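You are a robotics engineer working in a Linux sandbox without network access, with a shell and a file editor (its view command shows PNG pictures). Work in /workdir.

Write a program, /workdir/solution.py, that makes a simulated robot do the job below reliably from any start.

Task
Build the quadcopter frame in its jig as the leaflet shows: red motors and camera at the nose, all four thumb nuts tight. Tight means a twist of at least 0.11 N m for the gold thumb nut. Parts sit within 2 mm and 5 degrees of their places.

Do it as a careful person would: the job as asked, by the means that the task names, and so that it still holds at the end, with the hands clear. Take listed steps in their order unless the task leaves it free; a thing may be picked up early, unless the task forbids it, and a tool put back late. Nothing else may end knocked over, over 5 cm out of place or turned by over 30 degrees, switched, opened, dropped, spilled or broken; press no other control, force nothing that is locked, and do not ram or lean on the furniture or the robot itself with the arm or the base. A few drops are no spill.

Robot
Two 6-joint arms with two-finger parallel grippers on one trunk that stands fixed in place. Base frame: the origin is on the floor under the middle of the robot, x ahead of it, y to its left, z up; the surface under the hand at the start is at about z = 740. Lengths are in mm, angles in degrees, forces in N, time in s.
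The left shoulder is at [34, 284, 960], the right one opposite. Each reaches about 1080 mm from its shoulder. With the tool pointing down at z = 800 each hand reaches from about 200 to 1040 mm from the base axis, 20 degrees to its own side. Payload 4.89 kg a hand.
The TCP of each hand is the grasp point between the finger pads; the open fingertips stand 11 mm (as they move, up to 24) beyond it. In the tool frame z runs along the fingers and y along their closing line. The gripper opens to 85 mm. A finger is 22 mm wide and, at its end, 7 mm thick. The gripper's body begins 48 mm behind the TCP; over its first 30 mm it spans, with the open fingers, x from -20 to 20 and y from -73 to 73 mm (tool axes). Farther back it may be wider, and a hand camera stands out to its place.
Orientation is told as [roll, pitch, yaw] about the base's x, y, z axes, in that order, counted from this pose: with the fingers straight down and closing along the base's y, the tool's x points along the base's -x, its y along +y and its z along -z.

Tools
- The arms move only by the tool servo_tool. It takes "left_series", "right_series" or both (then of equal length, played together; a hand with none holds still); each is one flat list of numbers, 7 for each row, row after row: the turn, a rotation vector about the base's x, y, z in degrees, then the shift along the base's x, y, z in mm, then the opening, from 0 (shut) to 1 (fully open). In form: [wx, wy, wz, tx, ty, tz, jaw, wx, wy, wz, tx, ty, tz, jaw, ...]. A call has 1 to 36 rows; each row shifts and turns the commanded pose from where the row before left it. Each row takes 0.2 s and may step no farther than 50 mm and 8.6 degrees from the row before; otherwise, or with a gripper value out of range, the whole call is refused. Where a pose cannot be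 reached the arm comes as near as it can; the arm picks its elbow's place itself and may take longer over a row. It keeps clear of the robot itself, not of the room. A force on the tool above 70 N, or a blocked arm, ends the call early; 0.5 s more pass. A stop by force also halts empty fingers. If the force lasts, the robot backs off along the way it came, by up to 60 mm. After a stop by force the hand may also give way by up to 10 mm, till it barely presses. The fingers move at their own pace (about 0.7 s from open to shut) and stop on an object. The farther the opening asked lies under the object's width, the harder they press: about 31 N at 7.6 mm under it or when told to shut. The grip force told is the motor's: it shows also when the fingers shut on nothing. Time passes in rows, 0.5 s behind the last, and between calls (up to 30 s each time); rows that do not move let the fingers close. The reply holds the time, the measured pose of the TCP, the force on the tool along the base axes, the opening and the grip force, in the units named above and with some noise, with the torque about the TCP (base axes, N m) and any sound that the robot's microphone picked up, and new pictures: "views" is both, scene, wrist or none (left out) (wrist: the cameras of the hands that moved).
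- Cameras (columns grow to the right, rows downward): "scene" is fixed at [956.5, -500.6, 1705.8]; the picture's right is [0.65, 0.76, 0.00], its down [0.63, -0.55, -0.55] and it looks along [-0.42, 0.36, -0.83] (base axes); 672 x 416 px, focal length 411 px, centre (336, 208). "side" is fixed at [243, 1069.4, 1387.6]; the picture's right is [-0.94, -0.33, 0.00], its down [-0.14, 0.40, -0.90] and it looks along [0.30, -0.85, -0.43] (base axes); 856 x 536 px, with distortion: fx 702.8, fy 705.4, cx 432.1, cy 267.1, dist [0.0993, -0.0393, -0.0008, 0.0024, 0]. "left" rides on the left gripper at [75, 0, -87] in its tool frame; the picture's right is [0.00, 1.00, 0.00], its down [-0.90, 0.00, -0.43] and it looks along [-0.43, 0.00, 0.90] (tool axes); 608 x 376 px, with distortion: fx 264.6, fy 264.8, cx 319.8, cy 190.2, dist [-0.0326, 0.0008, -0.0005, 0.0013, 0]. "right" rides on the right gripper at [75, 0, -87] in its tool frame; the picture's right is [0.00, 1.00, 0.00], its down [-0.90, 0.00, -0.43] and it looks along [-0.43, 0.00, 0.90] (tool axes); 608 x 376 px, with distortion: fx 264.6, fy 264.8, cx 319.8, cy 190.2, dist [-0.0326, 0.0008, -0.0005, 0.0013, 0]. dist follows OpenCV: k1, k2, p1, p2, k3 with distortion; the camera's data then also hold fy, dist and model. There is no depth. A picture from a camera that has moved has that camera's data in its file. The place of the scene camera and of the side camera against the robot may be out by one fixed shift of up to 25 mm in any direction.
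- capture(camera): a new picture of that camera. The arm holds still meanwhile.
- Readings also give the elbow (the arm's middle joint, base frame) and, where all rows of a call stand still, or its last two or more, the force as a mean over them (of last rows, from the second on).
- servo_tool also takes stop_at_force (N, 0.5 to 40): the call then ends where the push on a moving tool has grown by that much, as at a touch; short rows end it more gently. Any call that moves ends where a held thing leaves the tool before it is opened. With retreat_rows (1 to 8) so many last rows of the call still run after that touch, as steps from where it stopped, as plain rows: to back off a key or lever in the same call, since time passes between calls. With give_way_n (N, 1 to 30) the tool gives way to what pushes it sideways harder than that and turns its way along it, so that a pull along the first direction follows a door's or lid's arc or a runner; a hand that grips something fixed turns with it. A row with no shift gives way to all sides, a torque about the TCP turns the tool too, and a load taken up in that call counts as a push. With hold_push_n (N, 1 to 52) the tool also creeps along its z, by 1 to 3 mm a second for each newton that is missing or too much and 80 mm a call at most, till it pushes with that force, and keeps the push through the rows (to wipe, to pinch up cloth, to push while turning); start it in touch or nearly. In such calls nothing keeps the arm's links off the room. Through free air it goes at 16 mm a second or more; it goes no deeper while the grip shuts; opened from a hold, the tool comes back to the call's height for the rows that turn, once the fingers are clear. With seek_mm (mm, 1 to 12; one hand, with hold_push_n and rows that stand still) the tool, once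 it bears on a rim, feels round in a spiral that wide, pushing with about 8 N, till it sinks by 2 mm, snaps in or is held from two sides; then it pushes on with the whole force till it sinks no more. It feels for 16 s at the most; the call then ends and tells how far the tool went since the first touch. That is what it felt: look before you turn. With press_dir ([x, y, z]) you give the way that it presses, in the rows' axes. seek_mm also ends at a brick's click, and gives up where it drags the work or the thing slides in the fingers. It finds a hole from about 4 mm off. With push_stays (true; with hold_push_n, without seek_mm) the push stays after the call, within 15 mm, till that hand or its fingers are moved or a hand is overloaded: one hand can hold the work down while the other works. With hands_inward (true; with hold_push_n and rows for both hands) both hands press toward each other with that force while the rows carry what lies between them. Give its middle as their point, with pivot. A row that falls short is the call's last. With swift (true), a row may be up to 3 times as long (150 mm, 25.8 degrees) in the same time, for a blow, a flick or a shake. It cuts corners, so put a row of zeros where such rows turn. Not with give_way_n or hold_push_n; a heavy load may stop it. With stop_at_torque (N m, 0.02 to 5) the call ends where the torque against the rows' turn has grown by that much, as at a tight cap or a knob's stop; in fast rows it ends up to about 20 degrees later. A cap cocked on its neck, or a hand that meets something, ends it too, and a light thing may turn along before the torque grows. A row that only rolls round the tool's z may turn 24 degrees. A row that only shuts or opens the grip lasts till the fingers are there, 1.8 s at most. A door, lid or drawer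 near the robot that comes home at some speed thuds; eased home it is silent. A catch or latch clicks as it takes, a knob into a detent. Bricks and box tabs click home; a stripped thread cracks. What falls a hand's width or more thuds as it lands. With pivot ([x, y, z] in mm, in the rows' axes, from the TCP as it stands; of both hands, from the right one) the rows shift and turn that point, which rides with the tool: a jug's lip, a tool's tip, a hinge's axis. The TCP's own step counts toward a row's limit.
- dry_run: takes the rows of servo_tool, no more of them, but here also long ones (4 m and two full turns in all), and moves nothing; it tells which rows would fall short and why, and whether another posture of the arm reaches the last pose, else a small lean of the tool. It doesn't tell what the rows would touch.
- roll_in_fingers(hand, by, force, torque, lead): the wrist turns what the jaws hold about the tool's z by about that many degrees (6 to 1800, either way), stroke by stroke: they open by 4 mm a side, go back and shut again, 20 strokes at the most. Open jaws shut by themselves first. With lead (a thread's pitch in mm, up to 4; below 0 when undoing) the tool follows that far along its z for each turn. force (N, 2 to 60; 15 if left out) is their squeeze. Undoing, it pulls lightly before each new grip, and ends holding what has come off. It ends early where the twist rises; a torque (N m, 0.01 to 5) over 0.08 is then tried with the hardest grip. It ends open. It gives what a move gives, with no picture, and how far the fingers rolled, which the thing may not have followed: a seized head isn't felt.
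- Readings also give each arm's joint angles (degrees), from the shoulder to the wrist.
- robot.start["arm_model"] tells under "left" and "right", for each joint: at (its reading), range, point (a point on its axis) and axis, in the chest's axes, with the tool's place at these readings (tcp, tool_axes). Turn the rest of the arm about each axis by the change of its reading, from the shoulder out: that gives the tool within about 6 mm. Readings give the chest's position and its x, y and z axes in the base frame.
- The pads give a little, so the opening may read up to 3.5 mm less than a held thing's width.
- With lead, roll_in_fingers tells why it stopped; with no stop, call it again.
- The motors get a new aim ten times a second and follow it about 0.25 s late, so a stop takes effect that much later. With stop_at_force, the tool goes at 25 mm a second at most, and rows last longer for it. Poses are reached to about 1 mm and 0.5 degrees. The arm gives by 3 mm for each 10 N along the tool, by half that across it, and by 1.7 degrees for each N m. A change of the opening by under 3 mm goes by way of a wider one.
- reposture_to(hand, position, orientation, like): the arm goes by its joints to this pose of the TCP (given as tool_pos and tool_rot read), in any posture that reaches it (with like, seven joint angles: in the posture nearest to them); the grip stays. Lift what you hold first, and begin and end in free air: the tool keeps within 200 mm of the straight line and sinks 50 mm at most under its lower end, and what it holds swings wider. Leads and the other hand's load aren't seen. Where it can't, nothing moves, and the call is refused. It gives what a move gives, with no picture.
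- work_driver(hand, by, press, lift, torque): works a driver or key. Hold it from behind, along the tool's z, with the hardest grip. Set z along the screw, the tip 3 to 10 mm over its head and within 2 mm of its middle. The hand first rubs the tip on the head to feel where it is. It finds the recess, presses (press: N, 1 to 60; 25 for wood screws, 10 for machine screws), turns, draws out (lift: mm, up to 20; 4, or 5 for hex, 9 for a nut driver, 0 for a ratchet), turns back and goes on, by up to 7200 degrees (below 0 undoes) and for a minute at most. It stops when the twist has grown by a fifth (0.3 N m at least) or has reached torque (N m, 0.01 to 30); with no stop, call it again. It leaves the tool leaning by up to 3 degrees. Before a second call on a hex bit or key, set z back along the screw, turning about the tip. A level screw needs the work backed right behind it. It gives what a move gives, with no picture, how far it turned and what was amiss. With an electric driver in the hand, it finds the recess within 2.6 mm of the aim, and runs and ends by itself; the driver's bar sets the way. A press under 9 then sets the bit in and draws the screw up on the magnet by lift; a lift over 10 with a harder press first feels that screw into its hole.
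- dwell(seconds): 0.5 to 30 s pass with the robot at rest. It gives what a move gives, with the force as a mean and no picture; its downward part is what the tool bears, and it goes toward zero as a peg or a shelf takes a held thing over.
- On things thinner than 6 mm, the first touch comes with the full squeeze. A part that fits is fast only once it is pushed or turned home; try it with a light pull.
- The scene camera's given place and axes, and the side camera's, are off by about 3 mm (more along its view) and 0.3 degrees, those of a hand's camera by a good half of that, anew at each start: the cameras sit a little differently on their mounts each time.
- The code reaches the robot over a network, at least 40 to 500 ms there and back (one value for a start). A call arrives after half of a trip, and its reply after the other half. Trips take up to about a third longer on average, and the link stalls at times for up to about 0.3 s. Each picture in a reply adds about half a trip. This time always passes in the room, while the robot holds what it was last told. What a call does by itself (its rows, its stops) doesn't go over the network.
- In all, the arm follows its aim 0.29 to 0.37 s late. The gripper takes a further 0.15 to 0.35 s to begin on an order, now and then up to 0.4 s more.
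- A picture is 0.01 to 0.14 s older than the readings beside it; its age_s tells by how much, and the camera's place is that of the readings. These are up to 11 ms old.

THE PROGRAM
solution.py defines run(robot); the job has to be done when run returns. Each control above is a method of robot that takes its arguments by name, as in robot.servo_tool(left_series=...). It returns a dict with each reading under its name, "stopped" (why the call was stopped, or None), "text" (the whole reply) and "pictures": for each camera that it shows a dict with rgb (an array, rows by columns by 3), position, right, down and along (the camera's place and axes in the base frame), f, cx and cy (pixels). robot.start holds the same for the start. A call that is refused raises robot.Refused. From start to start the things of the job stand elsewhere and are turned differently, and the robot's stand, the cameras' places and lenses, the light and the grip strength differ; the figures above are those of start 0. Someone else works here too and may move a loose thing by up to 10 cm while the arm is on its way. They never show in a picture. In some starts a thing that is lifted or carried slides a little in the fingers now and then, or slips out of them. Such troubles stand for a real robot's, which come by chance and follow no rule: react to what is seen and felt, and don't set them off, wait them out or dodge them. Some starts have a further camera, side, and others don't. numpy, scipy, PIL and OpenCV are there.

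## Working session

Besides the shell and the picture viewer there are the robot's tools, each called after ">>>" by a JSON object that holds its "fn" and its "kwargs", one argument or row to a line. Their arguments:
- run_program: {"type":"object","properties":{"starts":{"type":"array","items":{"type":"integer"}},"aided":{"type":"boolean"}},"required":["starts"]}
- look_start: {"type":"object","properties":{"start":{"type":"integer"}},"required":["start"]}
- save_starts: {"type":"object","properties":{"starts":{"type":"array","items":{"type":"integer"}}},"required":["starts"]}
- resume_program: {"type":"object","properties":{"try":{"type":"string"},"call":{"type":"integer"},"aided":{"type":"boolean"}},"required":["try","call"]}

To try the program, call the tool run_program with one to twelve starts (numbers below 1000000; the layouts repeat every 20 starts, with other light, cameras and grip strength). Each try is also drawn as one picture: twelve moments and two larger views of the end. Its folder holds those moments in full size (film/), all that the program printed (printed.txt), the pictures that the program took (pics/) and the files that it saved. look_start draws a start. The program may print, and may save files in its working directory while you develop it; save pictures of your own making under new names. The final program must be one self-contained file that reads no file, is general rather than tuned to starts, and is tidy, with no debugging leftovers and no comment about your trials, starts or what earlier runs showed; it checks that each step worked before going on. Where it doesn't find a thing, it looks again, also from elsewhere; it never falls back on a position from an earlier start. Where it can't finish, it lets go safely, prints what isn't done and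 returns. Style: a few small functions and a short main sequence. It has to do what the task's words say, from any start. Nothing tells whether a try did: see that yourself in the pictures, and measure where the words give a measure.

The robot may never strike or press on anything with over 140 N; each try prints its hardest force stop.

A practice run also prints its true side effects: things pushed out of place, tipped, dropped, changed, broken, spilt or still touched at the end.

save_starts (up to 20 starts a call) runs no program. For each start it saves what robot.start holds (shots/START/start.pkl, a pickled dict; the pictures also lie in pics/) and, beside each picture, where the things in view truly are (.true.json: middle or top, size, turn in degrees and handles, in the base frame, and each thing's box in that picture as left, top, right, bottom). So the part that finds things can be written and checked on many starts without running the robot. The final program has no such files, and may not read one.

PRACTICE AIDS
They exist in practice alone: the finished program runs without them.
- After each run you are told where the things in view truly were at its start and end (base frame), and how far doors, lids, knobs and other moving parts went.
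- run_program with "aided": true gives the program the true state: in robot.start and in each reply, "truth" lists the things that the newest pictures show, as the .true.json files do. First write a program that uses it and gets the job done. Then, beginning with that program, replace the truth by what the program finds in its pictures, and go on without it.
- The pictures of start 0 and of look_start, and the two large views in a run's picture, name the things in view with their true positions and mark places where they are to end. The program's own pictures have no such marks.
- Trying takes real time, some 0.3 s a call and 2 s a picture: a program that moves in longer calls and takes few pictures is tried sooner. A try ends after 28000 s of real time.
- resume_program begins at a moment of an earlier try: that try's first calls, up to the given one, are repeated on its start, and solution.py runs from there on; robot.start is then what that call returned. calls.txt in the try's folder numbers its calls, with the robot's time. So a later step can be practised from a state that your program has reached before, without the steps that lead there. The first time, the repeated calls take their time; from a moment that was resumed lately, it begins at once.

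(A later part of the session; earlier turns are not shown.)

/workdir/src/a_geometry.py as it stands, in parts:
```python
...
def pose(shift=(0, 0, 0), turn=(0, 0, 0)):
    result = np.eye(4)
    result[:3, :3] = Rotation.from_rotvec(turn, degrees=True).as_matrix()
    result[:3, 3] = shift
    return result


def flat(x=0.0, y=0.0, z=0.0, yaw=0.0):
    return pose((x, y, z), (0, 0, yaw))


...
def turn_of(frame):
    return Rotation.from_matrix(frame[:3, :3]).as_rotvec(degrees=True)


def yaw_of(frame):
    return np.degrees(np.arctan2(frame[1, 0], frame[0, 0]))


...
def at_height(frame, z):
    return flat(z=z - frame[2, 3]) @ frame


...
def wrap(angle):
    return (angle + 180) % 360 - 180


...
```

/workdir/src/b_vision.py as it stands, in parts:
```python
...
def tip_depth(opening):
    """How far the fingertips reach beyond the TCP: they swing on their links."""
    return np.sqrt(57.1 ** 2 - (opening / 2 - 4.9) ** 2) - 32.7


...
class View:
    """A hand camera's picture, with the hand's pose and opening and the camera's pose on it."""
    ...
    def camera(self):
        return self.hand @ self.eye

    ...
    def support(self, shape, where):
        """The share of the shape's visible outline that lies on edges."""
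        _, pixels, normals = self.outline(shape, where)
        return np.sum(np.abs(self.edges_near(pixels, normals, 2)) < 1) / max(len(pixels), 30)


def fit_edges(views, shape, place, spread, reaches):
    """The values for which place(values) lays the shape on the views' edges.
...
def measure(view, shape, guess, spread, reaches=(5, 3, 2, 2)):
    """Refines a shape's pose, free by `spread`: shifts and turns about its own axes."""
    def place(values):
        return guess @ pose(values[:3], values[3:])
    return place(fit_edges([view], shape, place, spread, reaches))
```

View /workdir/my/o.png

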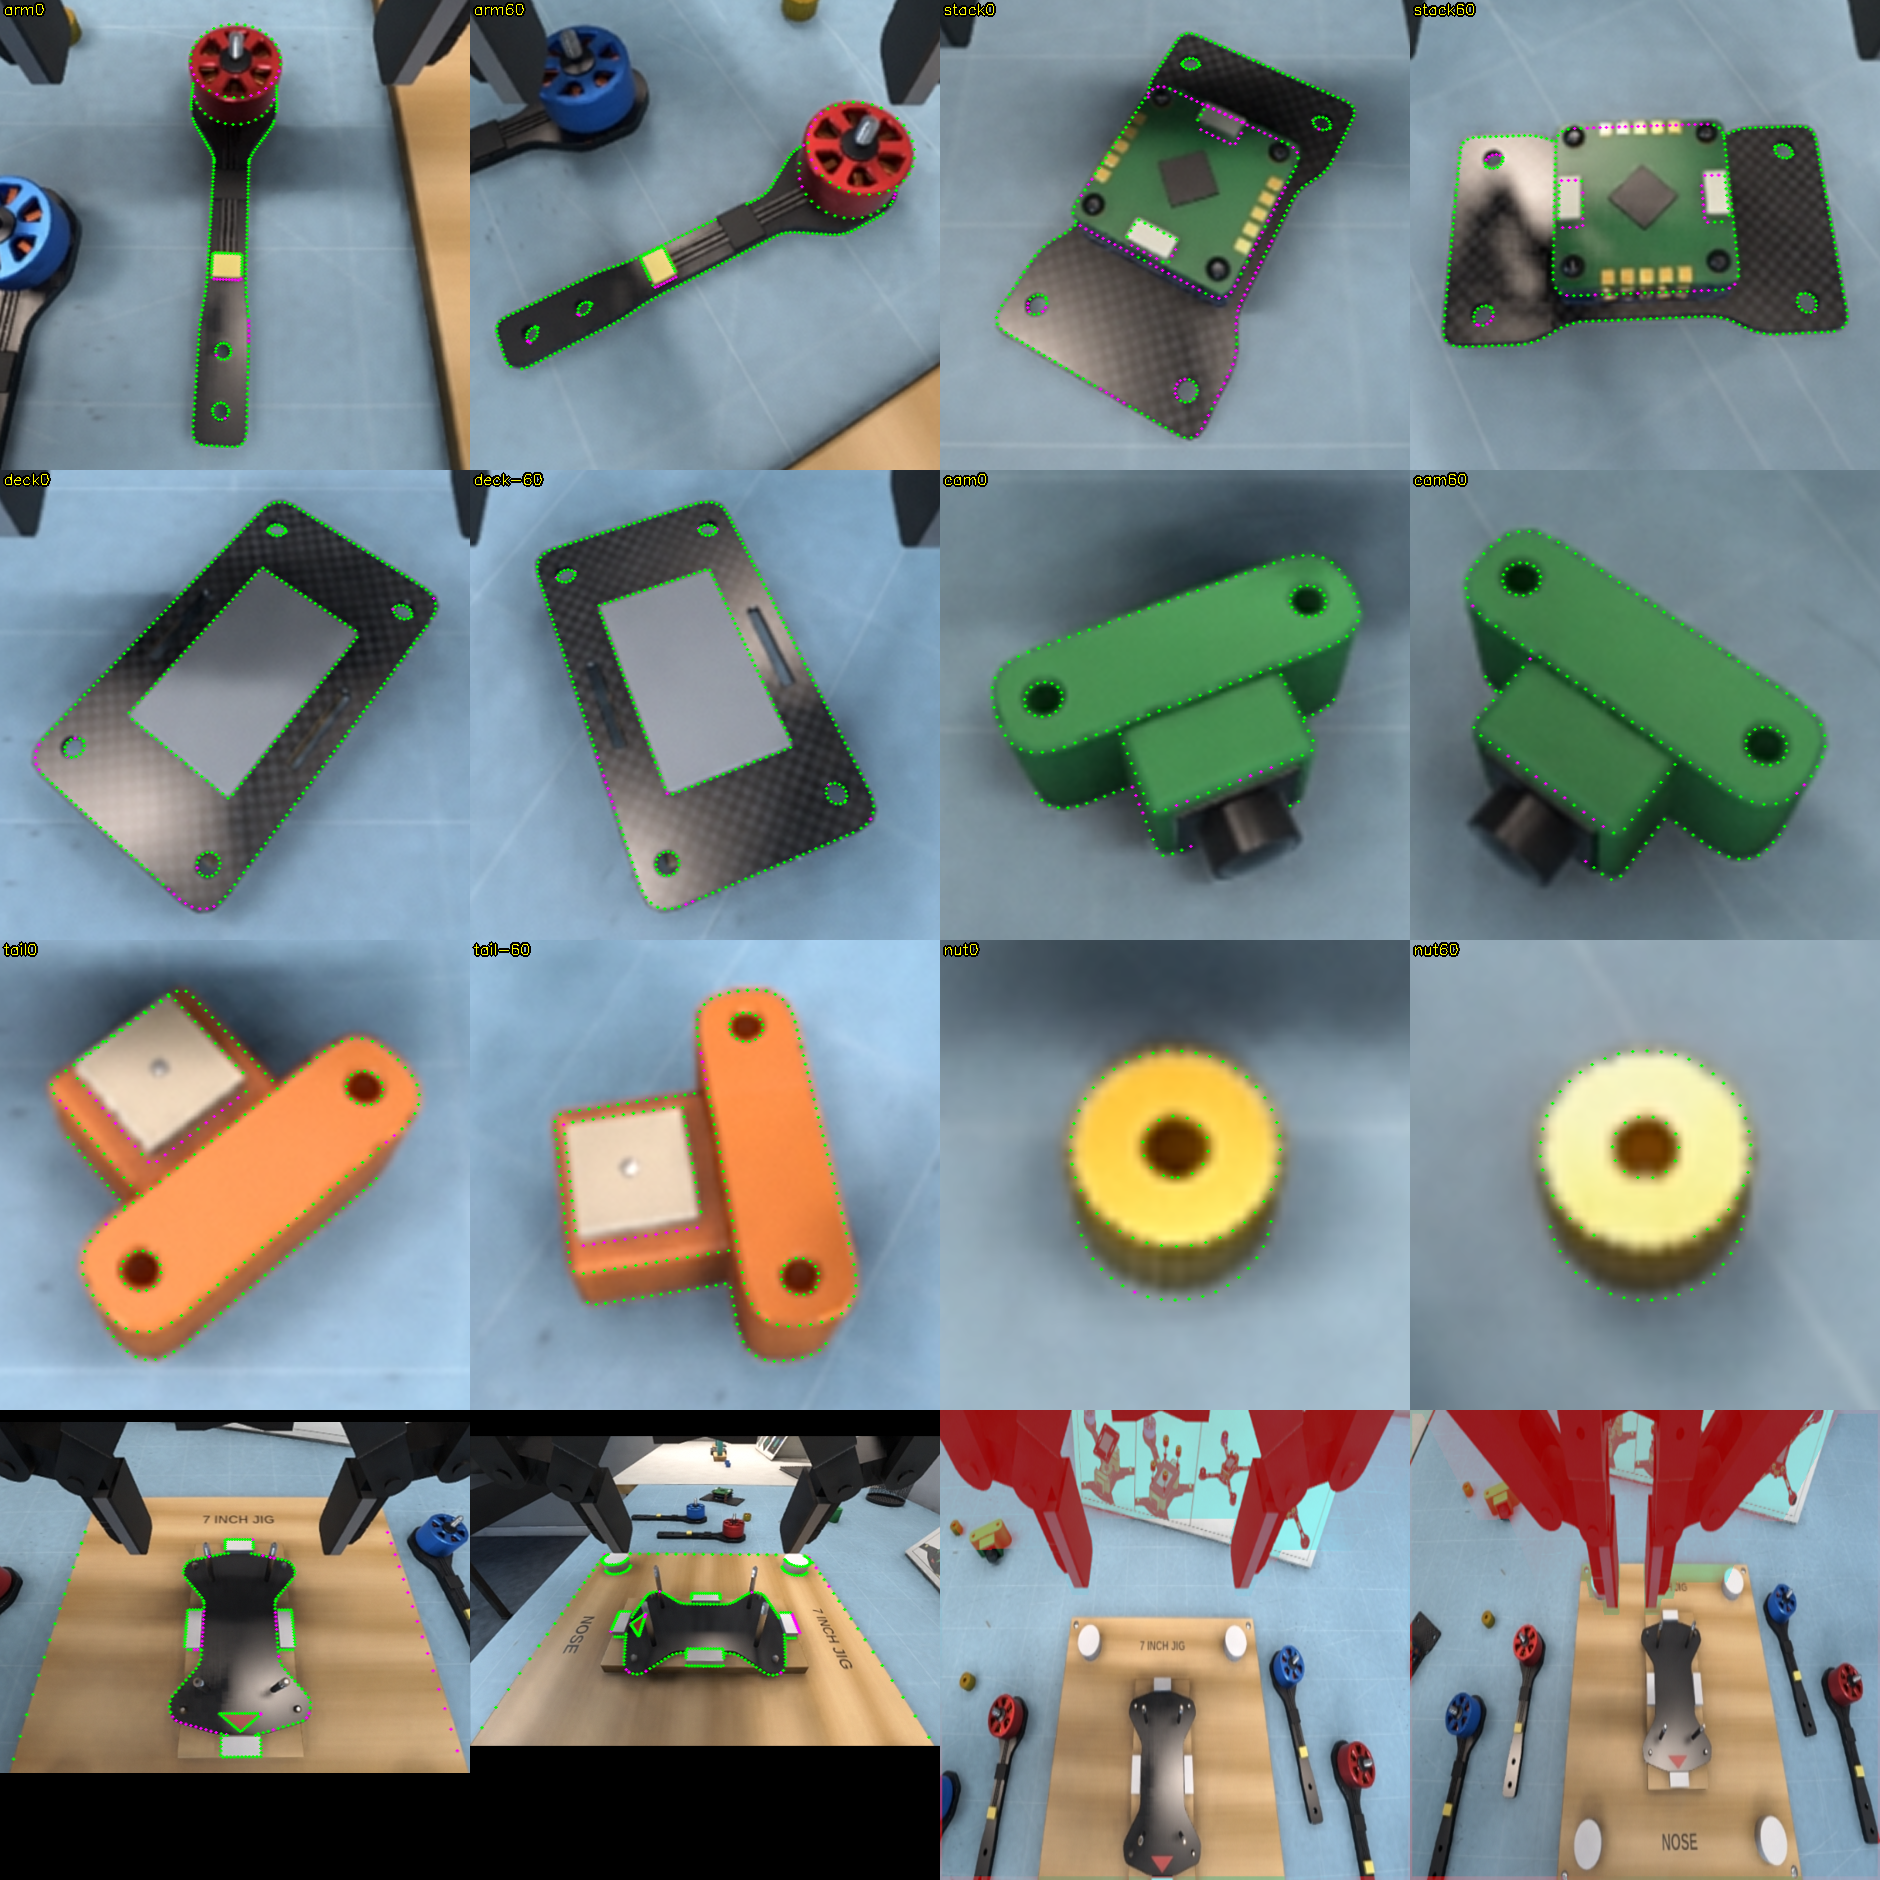

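```bash
cd /workdir && cat > src/d_hand.py <<'E'


# ---------------------------------------------------------------- the hands

FULL_OPENING = 85.0
MOST_ROWS = 36


def camera_pose(picture):
    axes = np.array([picture["right"], picture["down"], picture["along"]]).T
    return pose(picture["position"], turn_of(axes))


class Hand:
    """One arm. The hand's frame lies at the TCP, z upward, x away from its camera."""

    def __init__(self, robot, name):
        self.robot, self.name, self.side = robot, name, 1 if name == "left" else -1
        model = robot.start["arm_model"][name]
        self.base = np.add(model["point"][0], robot.start["chest position"])
        self.crank = abs(np.dot(np.subtract(model["tcp"], model["point"][0]), model["axis"][1]))
        self.wrist_limit = model["range"][-1][1] - 1
        self.read(robot.start)
        self.aim, self.jaw = self.pose, FULL_OPENING
        self.eye = self.told_eye = inv(self.pose) @ camera_pose(robot.start["pictures"][name])

    def read(self, reply):
        turn = Rotation.from_euler("xyz", reply[self.name + "_tool_rot"], degrees=True)
        self.pose = pose(reply[self.name + "_tool_pos"], turn.as_rotvec(degrees=True))
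        self.force = np.array(reply[self.name + "_ft_force"])
        self.opening = reply[self.name + "_width"]
        self.stopped = reply["stopped"]

    def look(self):
        picture = self.robot.capture(camera=self.name)["pictures"][self.name]
        hand = camera_pose(picture) @ inv(self.told_eye)
        hand[:3, 3] = self.pose[:3, 3]
        return View(picture, hand, self.eye, self.opening)

    def heading(self, where):
        """The hand's yaw at that place when the wrist is at the middle of its range."""
        x, y = where[:2, 3] - self.base[:2]
        return np.degrees(np.arctan2(y, x) + self.side * np.arcsin(self.crank / np.hypot(x, y)))

    def wrist(self, where):
        return wrap(yaw_of(where) - self.heading(where))

    def path(self, start, goal, step=30.0, eased=True):
        """Poses along the straight way to the goal, turning the way that the wrist allows."""
        ends = []
        for end in (start, goal):
            yaw = self.heading(end) + self.wrist(end)
            ends.append(np.r_[end[:3, 3], yaw, turn_of(flat(yaw=-yaw) @ end)])
        change = ends[1] - ends[0]
        count = int(max(norm(change[:3]) / step, norm(change[3:]) / 8)) + 1
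        pace = np.convolve(np.ones(count), np.ones(3 if eased else 1))
        stages = ends[0] + np.outer(np.cumsum(pace) / pace.sum(), change)
        return [flat(*stage[:4]) @ pose(turn=stage[4:]) for stage in stages]

    def play(self, poses, **options):
        """Follows the poses; False if the move was stopped."""
        for first in range(0, len(poses), MOST_ROWS):
            rows, aim = [], self.aim
            for goal in poses[first:first + MOST_ROWS]:
                rows += [*turn_of(goal @ inv(aim)), *(goal - aim)[:3, 3], self.jaw / FULL_OPENING]
                aim = goal
            series = {self.name + "_series": [float(value) for value in rows]}
            self.read(self.robot.servo_tool(**series, **options))
            self.aim = self.pose if self.stopped else aim
            if self.stopped:
                return False
        return True

    def go(self, *goals, step=30.0):
        starts = (self.aim,) + goals
        return self.play([p for a, b in zip(starts, goals) for p in self.path(a, b, step)])

    def creep(self, goal, step, force):
        """Moves evenly till the goal (True) or a touch (False)."""
        return self.play(self.path(self.aim, goal, step, eased=False), stop_at_force=force)

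    def set_jaw(self, opening):
        self.jaw = opening
        self.play([self.aim])
E
cat > src/z_debug.py <<'E'


import pickle as _pk, time as _tm, traceback as _tb
np.set_printoptions(precision=2,suppress=True,linewidth=200)
_LOG=[]; _VIEWS=[]; _N=[0]
def fmt(T): return np.r_[T[:3,3],Rotation.from_matrix(T[:3,:3]).as_euler('xyz',degrees=True)]
def log(*a): _LOG.append(' '.join(str(x) for x in a))
class _Spy:
    def __init__(s,r): s._r=r; s.start=r.start; s.Refused=r.Refused; s.truth=r.start.get('truth')
    def __getattr__(s,k):
        f=getattr(s._r,k)
        def g(**kw):
            r=f(**kw); _N[0]+=1
            if r.get('truth'): s.truth=r['truth']
            if k!='capture':
                h='left' if ('left_series' in kw or kw.get('hand')=='left') else 'right'
                ser=kw.get(h+'_series'); o={a:b for a,b in kw.items() if 'series' not in a}
                known=('stopped','text','t','pictures','truth','chest position','chest axes')
                ex={a:b for a,b in r.items() if a not in known and not a.startswith(('left_','right_','left joints','right joints'))}
                d=np.array(ser).reshape(-1,7) if ser else None
                log(f"  #{_N[0]} {r['t']} {h[0]} {k[:5]}",'' if d is None else f"n{len(d)} d{d[:,3:6].sum(0)} j{d[-1,6]*85:.0f}",o or '','->',r[h+'_tool_pos'],r[h+'_tool_rot'],'F',r[h+'_ft_force'],'M',r[h+'_wrist_torque'],'w',r[h+'_width'],r[h+'_grasp_force'],r['stopped'] or '',ex or '')
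            return r
        return g
_look=Hand.look
def _spy_look(s,*a,**k):
    v=_look(s,*a,**k); v.index=len(_VIEWS)
    _VIEWS.append(dict(call=_N[0],name=s.name,hand=v.hand,eye=v.eye,opening=v.opening,f=v.focal[0],fy=v.focal[1],cx=v.centre[0],cy=v.centre[1],dist=v.dist,png=cv2.imencode('.png',v.rgb)[1],truth=s.robot.truth))
    log(f'  #{_N[0]} view {v.index}'); return v
Hand.look=_spy_look
_run=run
def run(robot):
    t=_tm.process_time()
    try: _run(_Spy(robot))
    except Exception: log(_tb.format_exc()); print(_tb.format_exc()[-900:])
    finally:
        log('cpu',_tm.process_time()-t)
        open('log.txt','w').write('\n'.join(_LOG)+'\n'); _pk.dump(_VIEWS,open('views.pkl','wb'))
E
cat > ex3.py <<'E'

def calibrate(hand, jig):
    views=[]
    for yaw,lean in ((-110,0),(-40,-22),(40,-22),(110,0)):
        hand.go(jig@flat(z=105,yaw=yaw*hand.side)@pose((25+1.3*lean,0,0),(0,lean,0)))
        views.append(hand.look())
    def place(v):
        hand.eye=hand.told_eye@pose(v[:3],v[3:6])
        for view in views: view.eye=hand.eye
        return jig@flat(*v[6:])
    v=fit_edges(views,JIG,place,[5,5,5,.5,.5,.5,9,9,9,5],(9,6,3,2,2))
    J=place(v); log('cal',v,fmt(J),[w.support(JIG,J) for w in views]); return J
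def run(robot):
    L,R=Hand(robot,'left'),Hand(robot,'right')
    R.go(flat(450,-520,1000))
    J=calibrate(L,flat(578,-60,740))
    h=L
    h.go(flat(720,130,850)); h.set_jaw(15); h.go(flat(720,130,772))
    h.creep(flat(720,130,755),1,5); h.play([h.aim]*3); h.play([h.aim]*3)
    for i in range(4): h.go(flat(z=3)@h.aim); log('err',fmt(h.pose)-fmt(h.aim))
    h.go(flat(720,130,850))
    for g,seat in ((flat(569,144,740,-2)@flat(-62.5),flat(-38,-20,22.5,-130)),(flat(507,217,740,-3)@flat(-62.5),flat(38,20,22.5,50))):
        G=flat(58,0,tip_depth(13)+1.0)
        h.jaw=26
        h.go(at_height(g@G,850),flat(z=35)@g@G)
        v=h.look(); g=measure(v,ARM,g,[5,5,.01,.01,.01,5]); log('part',fmt(g),v.support(ARM,g))
        h.go(flat(z=8)@g@G); h.creep(g@G,1,5); log('err',fmt(h.pose)-fmt(g@G))
        v=h.look(); g=measure(v,ARM,g,[5,5,.01,.01,.01,5]); log('part',fmt(g),v.support(ARM,g))
        h.set_jaw(0); held=inv(h.pose)@g; log('held0',fmt(held))
        h.go(at_height(h.aim,850))
        v=h.look(); m=measure(v,ARM,v.hand@held,[3,3,1,1,2,3]); log('held',fmt(inv(v.hand)@m),v.support(ARM,m))
        S=J@seat
        h.go(at_height(S@inv(held),850),flat(z=48)@S@inv(held))
        v=h.look(); m=measure(v,ARM,v.hand@held,[3,3,.1,.1,.1,3]); held=inv(v.hand)@m; log('held',fmt(held),v.support(ARM,m))
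        goal=S@inv(held)
        h.go(flat(z=47)@goal); log('err',fmt(h.pose)-fmt(goal))
        ok=h.creep(flat(z=36)@goal,1,6); log('err',fmt(h.pose)-fmt(goal)); h.look()
        if ok:
            ok=h.creep(flat(z=9)@goal,3,10); log('err',fmt(h.pose)-fmt(goal))
            ok=h.creep(flat(z=-3)@goal,1,6); log('err',fmt(h.pose)-fmt(goal))
        h.look()
        h.set_jaw(24); h.go(at_height(h.aim,850)); v=h.look()
        m=measure(v,ARM,S,[3]*6); log('placed',fmt(inv(S)@m),v.support(ARM,m))
E
cat > mk.sh <<'E'
#!/bin/bash
cd /workdir; cat src/[a-y]_*.py $@ src/z_debug.py > solution.py
E
chmod +x mk.sh; ./mk.sh ex3.py
```

```text
(no output)
```

>>> {"fn": "run_program", "kwargs": {
  "starts": [0],
  "aided": true
}}

```text
start 0: the program ran to its end; ended at 103 s after 58 calls; force stops 0; side effects: none; picture: runs/004_start0/film.png
truly, at the start (base frame, mm): red motor arm middle [569.0, 144.0, 760.0], turned -2.0 degrees; red motor arm middle [532.0, -301.0, 760.0], turned 0.0 degrees; blue motor arm middle [613.0, -240.0, 760.0], turned 6.0 degrees; blue motor arm middle [507.0, 217.0, 760.0], turned -3.0 degrees; flight stack plate middle [612.0, 338.0, 751.0], turned 62.0 degrees; green camera mount middle [800.0, 232.0, 753.0], turned -68.0 degrees; orange tail mount middle [589.0, -558.0, 753.0], turned -50.0 degrees; top deck middle [489.0, -404.0, 756.0], turned -128.0 degrees; gold thumb nut middle [833.0, 315.0, 746.0], turned -117.0 degrees; gold thumb nut middle [652.0, 217.0, 746.0], turned -56.0 degrees; gold thumb nut middle [666.0, -454.0, 746.0], turned 130.0 degrees; gold thumb nut middle [657.0, -547.0, 746.0], turned 166.0 degrees; plate rest middle [489.0, -404.0, 747.0], turned -128.0 degrees; bottom plate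 middle [578.0, -60.0, 783.0], turned -90.0 degrees
truly, at the end (base frame, mm): red motor arm middle [500.0, -128.0, 783.0], turned -130.0 degrees; red motor arm middle [532.0, -301.0, 760.0], turned 0.0 degrees; blue motor arm middle [613.0, -240.0, 760.0], turned 6.0 degrees; blue motor arm middle [657.0, 8.0, 783.0], turned 50.0 degrees; flight stack plate middle [612.0, 338.0, 751.0], turned 62.0 degrees; green camera mount middle [800.0, 232.0, 753.0], turned -68.0 degrees; orange tail mount middle [589.0, -558.0, 753.0], turned -50.0 degrees; top deck middle [489.0, -404.0, 756.0], turned -128.0 degrees; gold thumb nut middle [833.0, 315.0, 746.0], turned -117.0 degrees; gold thumb nut middle [652.0, 217.0, 746.0], turned -56.0 degrees; gold thumb nut middle [666.0, -454.0, 746.0], turned 130.0 degrees; gold thumb nut middle [657.0, -547.0, 746.0], turned 166.0 degrees; bottom plate middle [578.0, -60.0, 783.0], turned -90.0 degrees; plate rest middle [489.0, -404.0, 747.0], turned -128.0 degrees; leaflet middle [918.0, -128.0, 873.0], turned -102.0 degrees
```

```bash
cd /workdir && d=$(ls -d runs/* | tail -1); echo $d; cat $d/log.txt
```

```text
runs/004_start0
  #1 3.0 r servo n11 d[-182.4 -163.2  -96.6] j85  -> [449.6, -517.7, 999.3] [-0.1, -0.1, 0.0] F [0.4, -0.2, -0.3] M [0.04, -0.02, 0.0] w 85.2 0.0  
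  #2 7.0 l servo n16 d[  43.75 -277.89 -234.5 ] j85  -> [568.2, -83.2, 844.3] [0.1, -0.1, -110.0] F [0.3, -0.3, 0.3] M [0.02, 0.0, 0.01] w 85.1 0.1  
  #3 view 0
  #4 10.4 l servo n12 d[ 5.79 25.81  0.  ] j85  -> [575.2, -57.4, 843.9] [-0.2, -21.9, -39.9] F [1.1, 0.3, -0.1] M [-0.01, 0.0, 0.03] w 85.1 0.2  
  #5 view 1
  #6 13.8 l servo n12 d[ 0.   -4.63  0.  ] j85  -> [574.8, -62.1, 843.6] [-0.2, -21.9, 40.1] F [-0.7, 0.2, 0.3] M [0.01, 0.01, -0.02] w 85.1 0.1  
  #7 view 2
  #8 17.3 l servo n12 d[-5.79 25.81  0.  ] j85  -> [569.3, -35.6, 843.5] [0.2, 0.1, 109.8] F [0.4, -0.1, 0.4] M [0.03, -0.02, -0.01] w 85.1 0.0  
  #9 view 3
cal [-0.85 -1.5  -1.92 -0.1   0.15 -0.28 -0.12 -0.03  0.19  0.26] [577.88 -60.03 740.19   0.     0.     0.26] [np.float64(0.7405541561712846), np.float64(0.8727678571428571), np.float64(0.883668903803132), np.float64(0.7719298245614035)]
  #10 21.7 l servo n16 d[150.55 166.51   5.  ] j85  -> [719.0, 130.9, 849.8] [0.1, 0.2, -0.2] F [-0.4, -0.5, 0.6] M [0.0, -0.01, 0.0] w 85.1 0.1  
  #11 23.7 l servo n1 d[0. 0. 0.] j15  -> [719.0, 130.8, 849.8] [0.1, 0.1, -0.1] F [-0.1, -0.1, -0.3] M [-0.01, 0.02, -0.01] w 14.3 0.0  
  #12 25.5 l servo n5 d[  0.   0. -78.] j15  -> [718.4, 129.1, 771.1] [0.1, 0.1, -0.1] F [0.4, 0.7, 0.4] M [0.02, 0.01, 0.01] w 14.3 0.0  
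  #13 28.8 l servo n18 d[  0.   0. -17.] j15 {'stop_at_force': 5} -> [720.9, 132.1, 764.4] [0.1, 0.1, -0.1] F [0.8, 1.3, 1.0] M [0.0, -0.04, 0.01] w 14.3 0.1 stopped in row 13 (left hand): the force on the tool changed by as much as was asked; the commanded pose now lies on the row's line, as far along as the tool got {'stopped in row 13 (left hand)': "the force on the tool changed by as much as was asked; the commanded pose now lies on the row's line, as far along as the tool got"}
  #14 30.2 l servo n3 d[0. 0. 0.] j15  -> [720.9, 132.1, 764.4] [0.1, 0.1, -0.1] F [-0.2, -0.7, -0.4] M [-0.01, -0.02, 0.0] w 14.3 0.1  
  #15 31.7 l servo n3 d[0. 0. 0.] j15  -> [720.9, 132.1, 764.4] [0.1, 0.1, -0.1] F [-0.2, 0.1, 0.1] M [-0.02, -0.01, 0.0] w 14.3 0.1  
  #16 33.1 l servo n3 d[0. 0. 3.] j15  -> [720.1, 129.7, 766.3] [0.1, 0.1, -0.1] F [-0.2, -0.2, -0.4] M [-0.03, -0.04, 0.03] w 14.3 0.0  
err [-0.8 -2.4 -1.1 -0.   0.   0. ]
  #17 34.5 l servo n3 d[0. 0. 3.] j15  -> [720.9, 130.7, 769.8] [0.1, 0.2, -0.1] F [-0.1, 0.8, -0.2] M [0.0, 0.01, 0.01] w 14.3 0.1  
err [ 0.  -1.4 -0.6 -0.   0.1  0. ]
  #18 35.9 l servo n3 d[0. 0. 3.] j15  -> [720.4, 131.6, 772.7] [0.1, 0.1, -0.1] F [-0.8, -0.2, -0.5] M [-0.01, 0.0, 0.04] w 14.3 0.0  
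err [-0.5 -0.5 -0.7 -0.   0.   0. ]
  #19 37.3 l servo n3 d[0. 0. 3.] j15  -> [720.0, 131.1, 776.2] [0.1, 0.1, -0.1] F [0.4, 0.0, -0.1] M [0.02, 0.03, 0.03] w 14.3 0.1  
err [-0.9 -1.  -0.2 -0.   0.   0. ]
  #20 39.1 l servo n5 d[-0.9 -2.1 73.6] j15  -> [718.7, 128.7, 851.6] [0.1, 0.1, -0.1] F [-0.2, 0.0, 0.9] M [-0.03, 0.01, -0.03] w 14.3 0.1  
  #21 42.4 l servo n12 d[-155.5    14.16  -49.62] j26  -> [563.7, 144.4, 801.7] [0.0, -0.3, -1.8] F [0.1, -0.2, -0.3] M [0.02, 0.02, 0.0] w 26.3 0.0  
  #22 view 4
part [506.88 145.74 740.    -0.    -0.    -1.92] 0.9012875536480687
  #23 44.0 l servo n3 d[  0.34  -0.36 -27.  ] j26  -> [564.6, 144.4, 773.9] [0.0, -0.3, -1.8] F [-0.4, 0.2, -0.5] M [0.01, -0.01, 0.03] w 26.3 0.1  
  #24 46.6 l servo n9 d[ 0.  0. -8.] j26 {'stop_at_force': 5} -> [563.5, 142.8, 765.8] [0.0, -0.3, -1.8] F [-0.5, 0.3, -0.1] M [-0.03, 0.01, 0.0] w 26.3 0.1  
err [-1.35 -1.    0.42  0.   -0.3   0.12]
  #25 view 5
part [506.85 145.58 740.    -0.    -0.    -1.82] 0.8722222222222222
  #26 48.5 l servo n1 d[0. 0. 0.] j0  -> [563.5, 142.8, 765.9] [0.0, -0.3, -1.8] F [-0.3, 0.1, 0.3] M [-0.02, 0.02, 0.01] w 12.8 31.0  
held0 [-56.84   1.   -25.6   -0.     0.3   -0.02]
  #27 50.3 l servo n5 d[ 0.    0.   84.62] j0  -> [563.9, 144.2, 850.5] [0.0, -0.3, -1.8] F [-0.2, 0.4, -0.3] M [0.01, 0.05, 0.0] w 12.8 30.5  
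  #28 view 6
held [-56.83  -0.22 -24.67  -0.09   1.36   0.3 ] 0.9097222222222222
  #29 55.5 l servo n21 d[ -61.88 -266.98  -13.41] j0  -> [503.7, -124.9, 836.2] [-0.1, -0.3, -129.7] F [0.1, -0.7, -0.7] M [0.01, -0.02, -0.04] w 12.8 31.3  
  #30 view 7
held [-56.23  -0.05 -25.63   0.     0.32   0.05] 0.7986111111111112
  #31 57.2 l servo n3 d[ 1.16 -0.16 -0.95] j0  -> [504.0, -125.4, 835.9] [-0.1, -0.3, -129.7] F [0.5, 1.1, -0.5] M [0.0, -0.02, 0.0] w 12.8 31.0  
err [-0.13 -2.06 47.26 -0.1   0.02  0.08]
  #32 60.4 l servo n12 d[  0.   0. -11.] j0 {'stop_at_force': 6} -> [503.5, -124.9, 825.0] [-0.1, -0.3, -129.7] F [0.3, 0.4, 0.6] M [0.01, -0.01, 0.0] w 12.8 30.8  
err [-0.63 -1.56 36.36 -0.1   0.02  0.08]
  #33 view 8
  #34 63.5 l servo n10 d[  0.   0. -27.] j0 {'stop_at_force': 10} -> [503.8, -124.9, 797.6] [-0.1, -0.3, -129.7] F [0.6, -0.2, -0.3] M [0.06, -0.04, 0.0] w 12.8 30.9  
err [-0.33 -1.56  8.96 -0.1   0.02  0.08]
  #35 66.7 l servo n13 d[  0.   0. -12.] j0 {'stop_at_force': 6} -> [503.0, -124.4, 789.2] [-0.1, -0.4, -129.7] F [0.3, 0.9, 0.5] M [-0.03, 0.01, -0.01] w 12.8 30.6 stopped in row 13 (left hand): the force on the tool changed by as much as was asked; the commanded pose now lies on the row's line, as far along as the tool got {'stopped in row 13 (left hand)': "the force on the tool changed by as much as was asked; the commanded pose now lies on the row's line, as far along as the tool got"}
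err [-1.13 -1.06  0.56 -0.1  -0.08  0.08]
  #36 view 9
  #37 68.3 l servo n1 d[0. 0. 0.] j24  -> [501.5, -124.6, 789.2] [-0.1, -0.4, -129.7] F [-1.0, 1.1, -0.2] M [0.0, 0.0, -0.03] w 24.3 0.1  
  #38 70.1 l servo n5 d[ 0.   0.  60.8] j24  -> [502.4, -123.6, 850.0] [-0.1, -0.4, -129.7] F [0.7, 0.4, 0.2] M [0.0, -0.01, -0.02] w 24.3 0.0  
  #39 view 10
placed [ 0.83  0.02  0.91  3.57 -0.2  -0.13] 0.7948717948717948
  #40 75.6 l servo n22 d[ -0.49 341.64 -49.62] j26  -> [501.0, 217.4, 800.0] [0.1, 0.2, -3.2] F [0.8, 0.0, -0.1] M [0.0, 0.0, 0.03] w 25.9 0.0  
  #41 view 11
part [445.17 220.14 740.    -0.     0.    -2.88] 0.8761061946902655
  #42 77.2 l servo n3 d[  0.59  -0.01 -27.  ] j26  -> [502.9, 219.1, 774.0] [0.0, 0.2, -3.2] F [0.6, -0.7, -0.5] M [0.02, -0.01, 0.03] w 25.9 0.1  
  #43 79.9 l servo n9 d[ 0.  0. -8.] j26 {'stop_at_force': 5} -> [504.9, 217.2, 766.4] [0.0, 0.2, -3.2] F [-0.3, -0.1, -0.9] M [0.0, 0.0, -0.03] w 25.9 0.2  
err [ 1.81 -0.02  1.02  0.    0.2  -0.32]
  #44 view 12
part [445.51 219.76 740.    -0.    -0.    -2.76] 0.8852459016393442
  #45 81.7 l servo n1 d[0. 0. 0.] j0  -> [504.8, 217.2, 766.3] [0.1, 0.2, -2.7] F [0.0, -0.2, 0.0] M [-0.01, -0.02, 0.0] w 13.0 31.4  
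held0 [-59.25  -0.28 -26.51  -0.1   -0.2   -0.06]
  #46 83.6 l servo n5 d[ 0.    0.   84.62] j0  -> [503.4, 217.7, 849.3] [0.0, 0.2, -2.7] F [0.1, 0.6, -0.1] M [-0.03, 0.04, -0.01] w 13.0 30.7  
  #47 view 13
held [-59.08  -0.37 -25.65  -0.2    0.75   0.44] 0.9183673469387755
  #48 87.4 l servo n14 d[ 150.39 -211.25  -13.01] j0  -> [654.4, 6.4, 837.7] [-0.1, 0.2, 50.3] F [-1.7, -0.1, -0.7] M [-0.02, 0.03, 0.05] w 12.9 30.0  
  #49 view 14
held [-58.7   -0.3  -26.52  -0.1   -0.19   0.4 ] 0.815068493150685
  #50 89.1 l servo n3 d[ 0.01 -0.72 -0.97] j0  -> [654.3, 6.6, 836.1] [-0.1, 0.2, 49.7] F [0.7, 0.4, -1.4] M [-0.02, 0.02, 0.05] w 12.9 31.4  
err [ 0.8   1.35 47.09 -0.2   0.01 -0.16]
  #51 92.3 l servo n12 d[  0.   0. -11.] j0 {'stop_at_force': 6} -> [654.0, 5.7, 825.2] [-0.1, 0.2, 49.7] F [-1.4, -0.9, -1.0] M [0.0, 0.01, 0.01] w 12.9 30.9  
err [ 0.5   0.45 36.19 -0.2   0.01 -0.16]
  #52 view 15
  #53 95.3 l servo n10 d[  0.   0. -27.] j0 {'stop_at_force': 10} -> [653.9, 5.7, 798.8] [-0.1, 0.2, 49.8] F [-0.6, 0.0, -0.4] M [-0.02, 0.03, 0.0] w 12.9 30.9  
err [ 0.4   0.45  9.79 -0.2   0.01 -0.06]
  #54 98.8 l servo n13 d[  0.   0. -12.] j0 {'stop_at_force': 6} -> [654.8, 5.5, 789.3] [-0.2, 0.2, 49.7] F [0.4, 0.1, 4.0] M [0.01, 0.09, -0.02] w 12.9 30.7  
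err [ 1.3   0.25  0.29 -0.3   0.01 -0.16]
  #55 view 16
  #56 100.8 l servo n1 d[0. 0. 0.] j24  -> [654.8, 5.5, 789.3] [-0.1, 0.2, 49.8] F [0.8, -0.6, 0.4] M [0.01, 0.0, 0.01] w 24.1 0.0  
  #57 102.6 l servo n5 d[ 0.    0.   63.99] j24  -> [654.0, 5.4, 850.6] [-0.1, 0.2, 49.8] F [-0.3, 0.2, 0.1] M [-0.03, 0.01, 0.01] w 24.1 0.0  
  #58 view 17
placed [ 0.63 -1.01  0.41 -3.15 -0.29 -0.03] 0.8065693430656934
cpu 0.952001665
```

```bash
cd /workdir && python3 - <<'E'
s=open('src/d_hand.py').read()
s=s.replace('''            self.aim = self.pose if self.stopped else aim
            if self.stopped:
                return False
''','''            if self.stopped:
                self.aim = nearest_on([self.aim] + poses[first:first + MOST_ROWS], self.pose)
                return False
            self.aim = aim
''')
s=s.replace('''class Hand:''','''def nearest_on(poses, reached):
    """The pose on the way through `poses` that is most like `reached`."""
    between = [pose(turn=turn_of(a + t * (b - a)), shift=(a + t * (b - a))[:3, 3])
               for a, b in zip(poses, poses[1:]) for t in np.linspace(0, 1, 21)]
    return min(between, key=lambda one: norm((one - reached) * (50, 50, 50, 1)))


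class Hand:''')
open('src/d_hand.py','w').write(s)
s=open('ex3.py').read()
s=s[:s.index('def run')]+'''
def job(h,J,shape,g,seat,G,w,nut=False):
        h.jaw=w+13
        h.go(at_height(h.aim,850),at_height(g@G,850),flat(z=35)@g@G)
        v=h.look(); g=measure(v,shape,g,[5,5,.01,.01,.01,.01 if nut else 5]); log('part',fmt(g),v.support(shape,g))
        h.go(flat(z=8)@g@G); h.creep(g@G,2,5); log('err',fmt(h.pose)-fmt(g@G))
        v=h.look(); g=measure(v,shape,g,[5,5,.01,.01,.01,.01 if nut else 5]); log('part',fmt(g),v.support(shape,g))
        h.set_jaw(0); held=inv(h.pose)@g; log('held0',fmt(held))
        h.go(at_height(h.aim,850))
        v=h.look(); m=measure(v,shape,v.hand@held,[3,3,1,1,2,3]); log('held',fmt(inv(v.hand)@m),v.support(shape,m))
        m=measure(v,shape,v.hand@held,[3,3,.1,.1,.1,.01 if nut else 3]); held=inv(v.hand)@m; log('held',fmt(held),v.support(shape,m))
        S=J@seat; top=66-seat[2,3]
        h.go(at_height(S@inv(held),850),flat(z=top+6)@S@inv(held))
        v=h.look(); m=measure(v,shape,v.hand@held,[3,3,.1,.1,.1,.01 if nut else 3],(2,2)); held=inv(v.hand)@m; log('held',fmt(held),v.support(shape,m))
        goal=S@inv(held)
        h.go(flat(z=top+2.5)@goal); log('err',fmt(h.pose)-fmt(goal))
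        ok=h.creep(flat(z=top-6)@goal,1,6); log('err',fmt(h.pose)-fmt(goal)); h.look()
        if ok:
            ok=h.creep(flat(z=-3)@goal,2,8); log('err',fmt(h.pose)-fmt(goal))
        h.look()
        if nut:
            r=h.robot.roll_in_fingers(hand=h.name,by=720,lead=.7,torque=.14); h.read(r); log(r['text']); h.aim=h.pose; h.look()
            r=h.robot.roll_in_fingers(hand=h.name,by=1800,lead=.7,torque=.14); h.read(r); log(r['text']); h.aim=h.pose; h.look()
        h.set_jaw(w+10); h.go(at_height(h.aim,860)); v=h.look()
        m=measure(v,shape,S,[3]*6); log('placed',fmt(inv(S)@m),v.support(shape,m))
def run(robot):
    L,R=Hand(robot,'left'),Hand(robot,'right')
    R.go(flat(450,-520,1000))
    for n,d,k in ((1,.6,{}),(1,5,{}),(3,1,{}),(8,1,{}),(8,1,dict(stop_at_force=6)),(2,4,dict(stop_at_force=6)),(3,30,{})):
        E=[]
        for i in range(16):
            s=(-1)**i; R.play([flat(z=s*d*(j+1))@R.aim for j in range(n)],**k); E.append((R.pose-R.aim)[:3,3]); _LOG.pop()
        E=np.array(E); log('noise',n,d,k,'rms',np.sqrt((E**2).mean(0)),'mean',E.mean(0),'diff',np.diff(E,axis=0).std(0)/1.414,'\\n',E.T)
    JL=calibrate(L,flat(578,-60,740))
    GA=flat(58,0,tip_depth(13)+1.0)
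    job(L,JL,ARM,flat(569,144,740,-2)@flat(-62.5),flat(-38,-20,22.5,-130),GA,13)
    job(L,JL,ARM,flat(507,217,740,-3)@flat(-62.5),flat(38,20,22.5,50),GA,13)
    L.go(flat(450,480,950))
    JR=calibrate(R,flat(578,-60,740))
    job(R,JR,ARM,flat(532,-301,740,0)@flat(-62.5),flat(-38,20,22.5,130),GA,13)
    job(R,JR,ARM,flat(613,-240,740,6)@flat(-62.5),flat(38,-20,22.5,-50),GA,13)
    R.go(flat(450,-520,950))
    job(L,JL,STACK,flat(612,338,740,-28),flat(0,0,27.5),flat(z=tip_depth(40)+5),40)
    job(L,JL,CAMERA_MOUNT,flat(800,232,740,-68)@flat(0,10.5,0,-90),flat(-38,0,29.5,180),flat(z=tip_depth(54)+9,yaw=180),54)
    L.go(flat(450,480,950))
    job(R,JR,TAIL_MOUNT,flat(589,-558,740,-50)@flat(0,-12,0,90),flat(38,0,29.5,0),flat(z=tip_depth(54)+9),54)
    job(R,JR,DECK,flat(489,-404,754,-38),flat(0,0,55.5),flat(z=tip_depth(54)-6),54)
    job(R,JR,NUT,flat(666,-454,740),flat(38,-20,57.5),flat(z=tip_depth(15)+3.5),15,True)
'''
open('ex4.py','w').write(s)
E
sed -i "s/r\['stopped'\] or '',ex or '')/(r['stopped'] or '')[:90],{a:b for a,b in ex.items() if not a.startswith('stopped')} or '')/" src/z_debug.py; ./mk.sh ex4.py
```

```text
(no output)
```

>>> {"fn": "run_program", "kwargs": {
  "starts": [0],
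  "aided": true
}}

```text
start 0: the program ran to its end; ended at 612 s after 297 calls; force stops 0; side effects: none; picture: runs/005_start0/film.png
truly, at the start (base frame, mm): red motor arm middle [569.0, 144.0, 760.0], turned -2.0 degrees; red motor arm middle [532.0, -301.0, 760.0], turned 0.0 degrees; blue motor arm middle [613.0, -240.0, 760.0], turned 6.0 degrees; blue motor arm middle [507.0, 217.0, 760.0], turned -3.0 degrees; flight stack plate middle [612.0, 338.0, 751.0], turned 62.0 degrees; green camera mount middle [800.0, 232.0, 753.0], turned -68.0 degrees; orange tail mount middle [589.0, -558.0, 753.0], turned -50.0 degrees; top deck middle [489.0, -404.0, 756.0], turned -128.0 degrees; gold thumb nut middle [833.0, 315.0, 746.0], turned -117.0 degrees; gold thumb nut middle [652.0, 217.0, 746.0], turned -56.0 degrees; gold thumb nut middle [666.0, -454.0, 746.0], turned 130.0 degrees; gold thumb nut middle [657.0, -547.0, 746.0], turned 166.0 degrees; plate rest middle [489.0, -404.0, 747.0], turned -128.0 degrees; bottom plate middle [578.0, -60.0, 783.0], turned -90.0 degrees
truly, at the end (base frame, mm): red motor arm middle [500.0, -127.0, 784.0], turned -129.0 degrees; red motor arm middle [495.0, 15.0, 797.0], turned 128.0 degrees; blue motor arm middle [657.0, -127.0, 783.0], turned -48.0 degrees; blue motor arm middle [656.0, 7.0, 783.0], turned 51.0 degrees; flight stack plate middle [578.0, -60.0, 782.0], turned 88.0 degrees; green camera mount middle [530.0, -59.0, 789.0], turned -91.0 degrees; orange tail mount middle [628.0, -61.0, 785.0], turned -91.0 degrees; top deck middle [578.0, -60.0, 802.0], turned -91.0 degrees; gold thumb nut middle [833.0, 315.0, 746.0], turned -117.0 degrees; gold thumb nut middle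 [652.0, 217.0, 746.0], turned -56.0 degrees; gold thumb nut middle [616.0, -81.0, 807.0], turned 138.0 degrees; gold thumb nut middle [657.0, -547.0, 746.0], turned 166.0 degrees; bottom plate middle [578.0, -60.0, 783.0], turned -91.0 degrees; leaflet middle [918.0, -128.0, 873.0], turned -102.0 degrees; plate rest middle [489.0, -404.0, 747.0], turned -128.0 degrees
```

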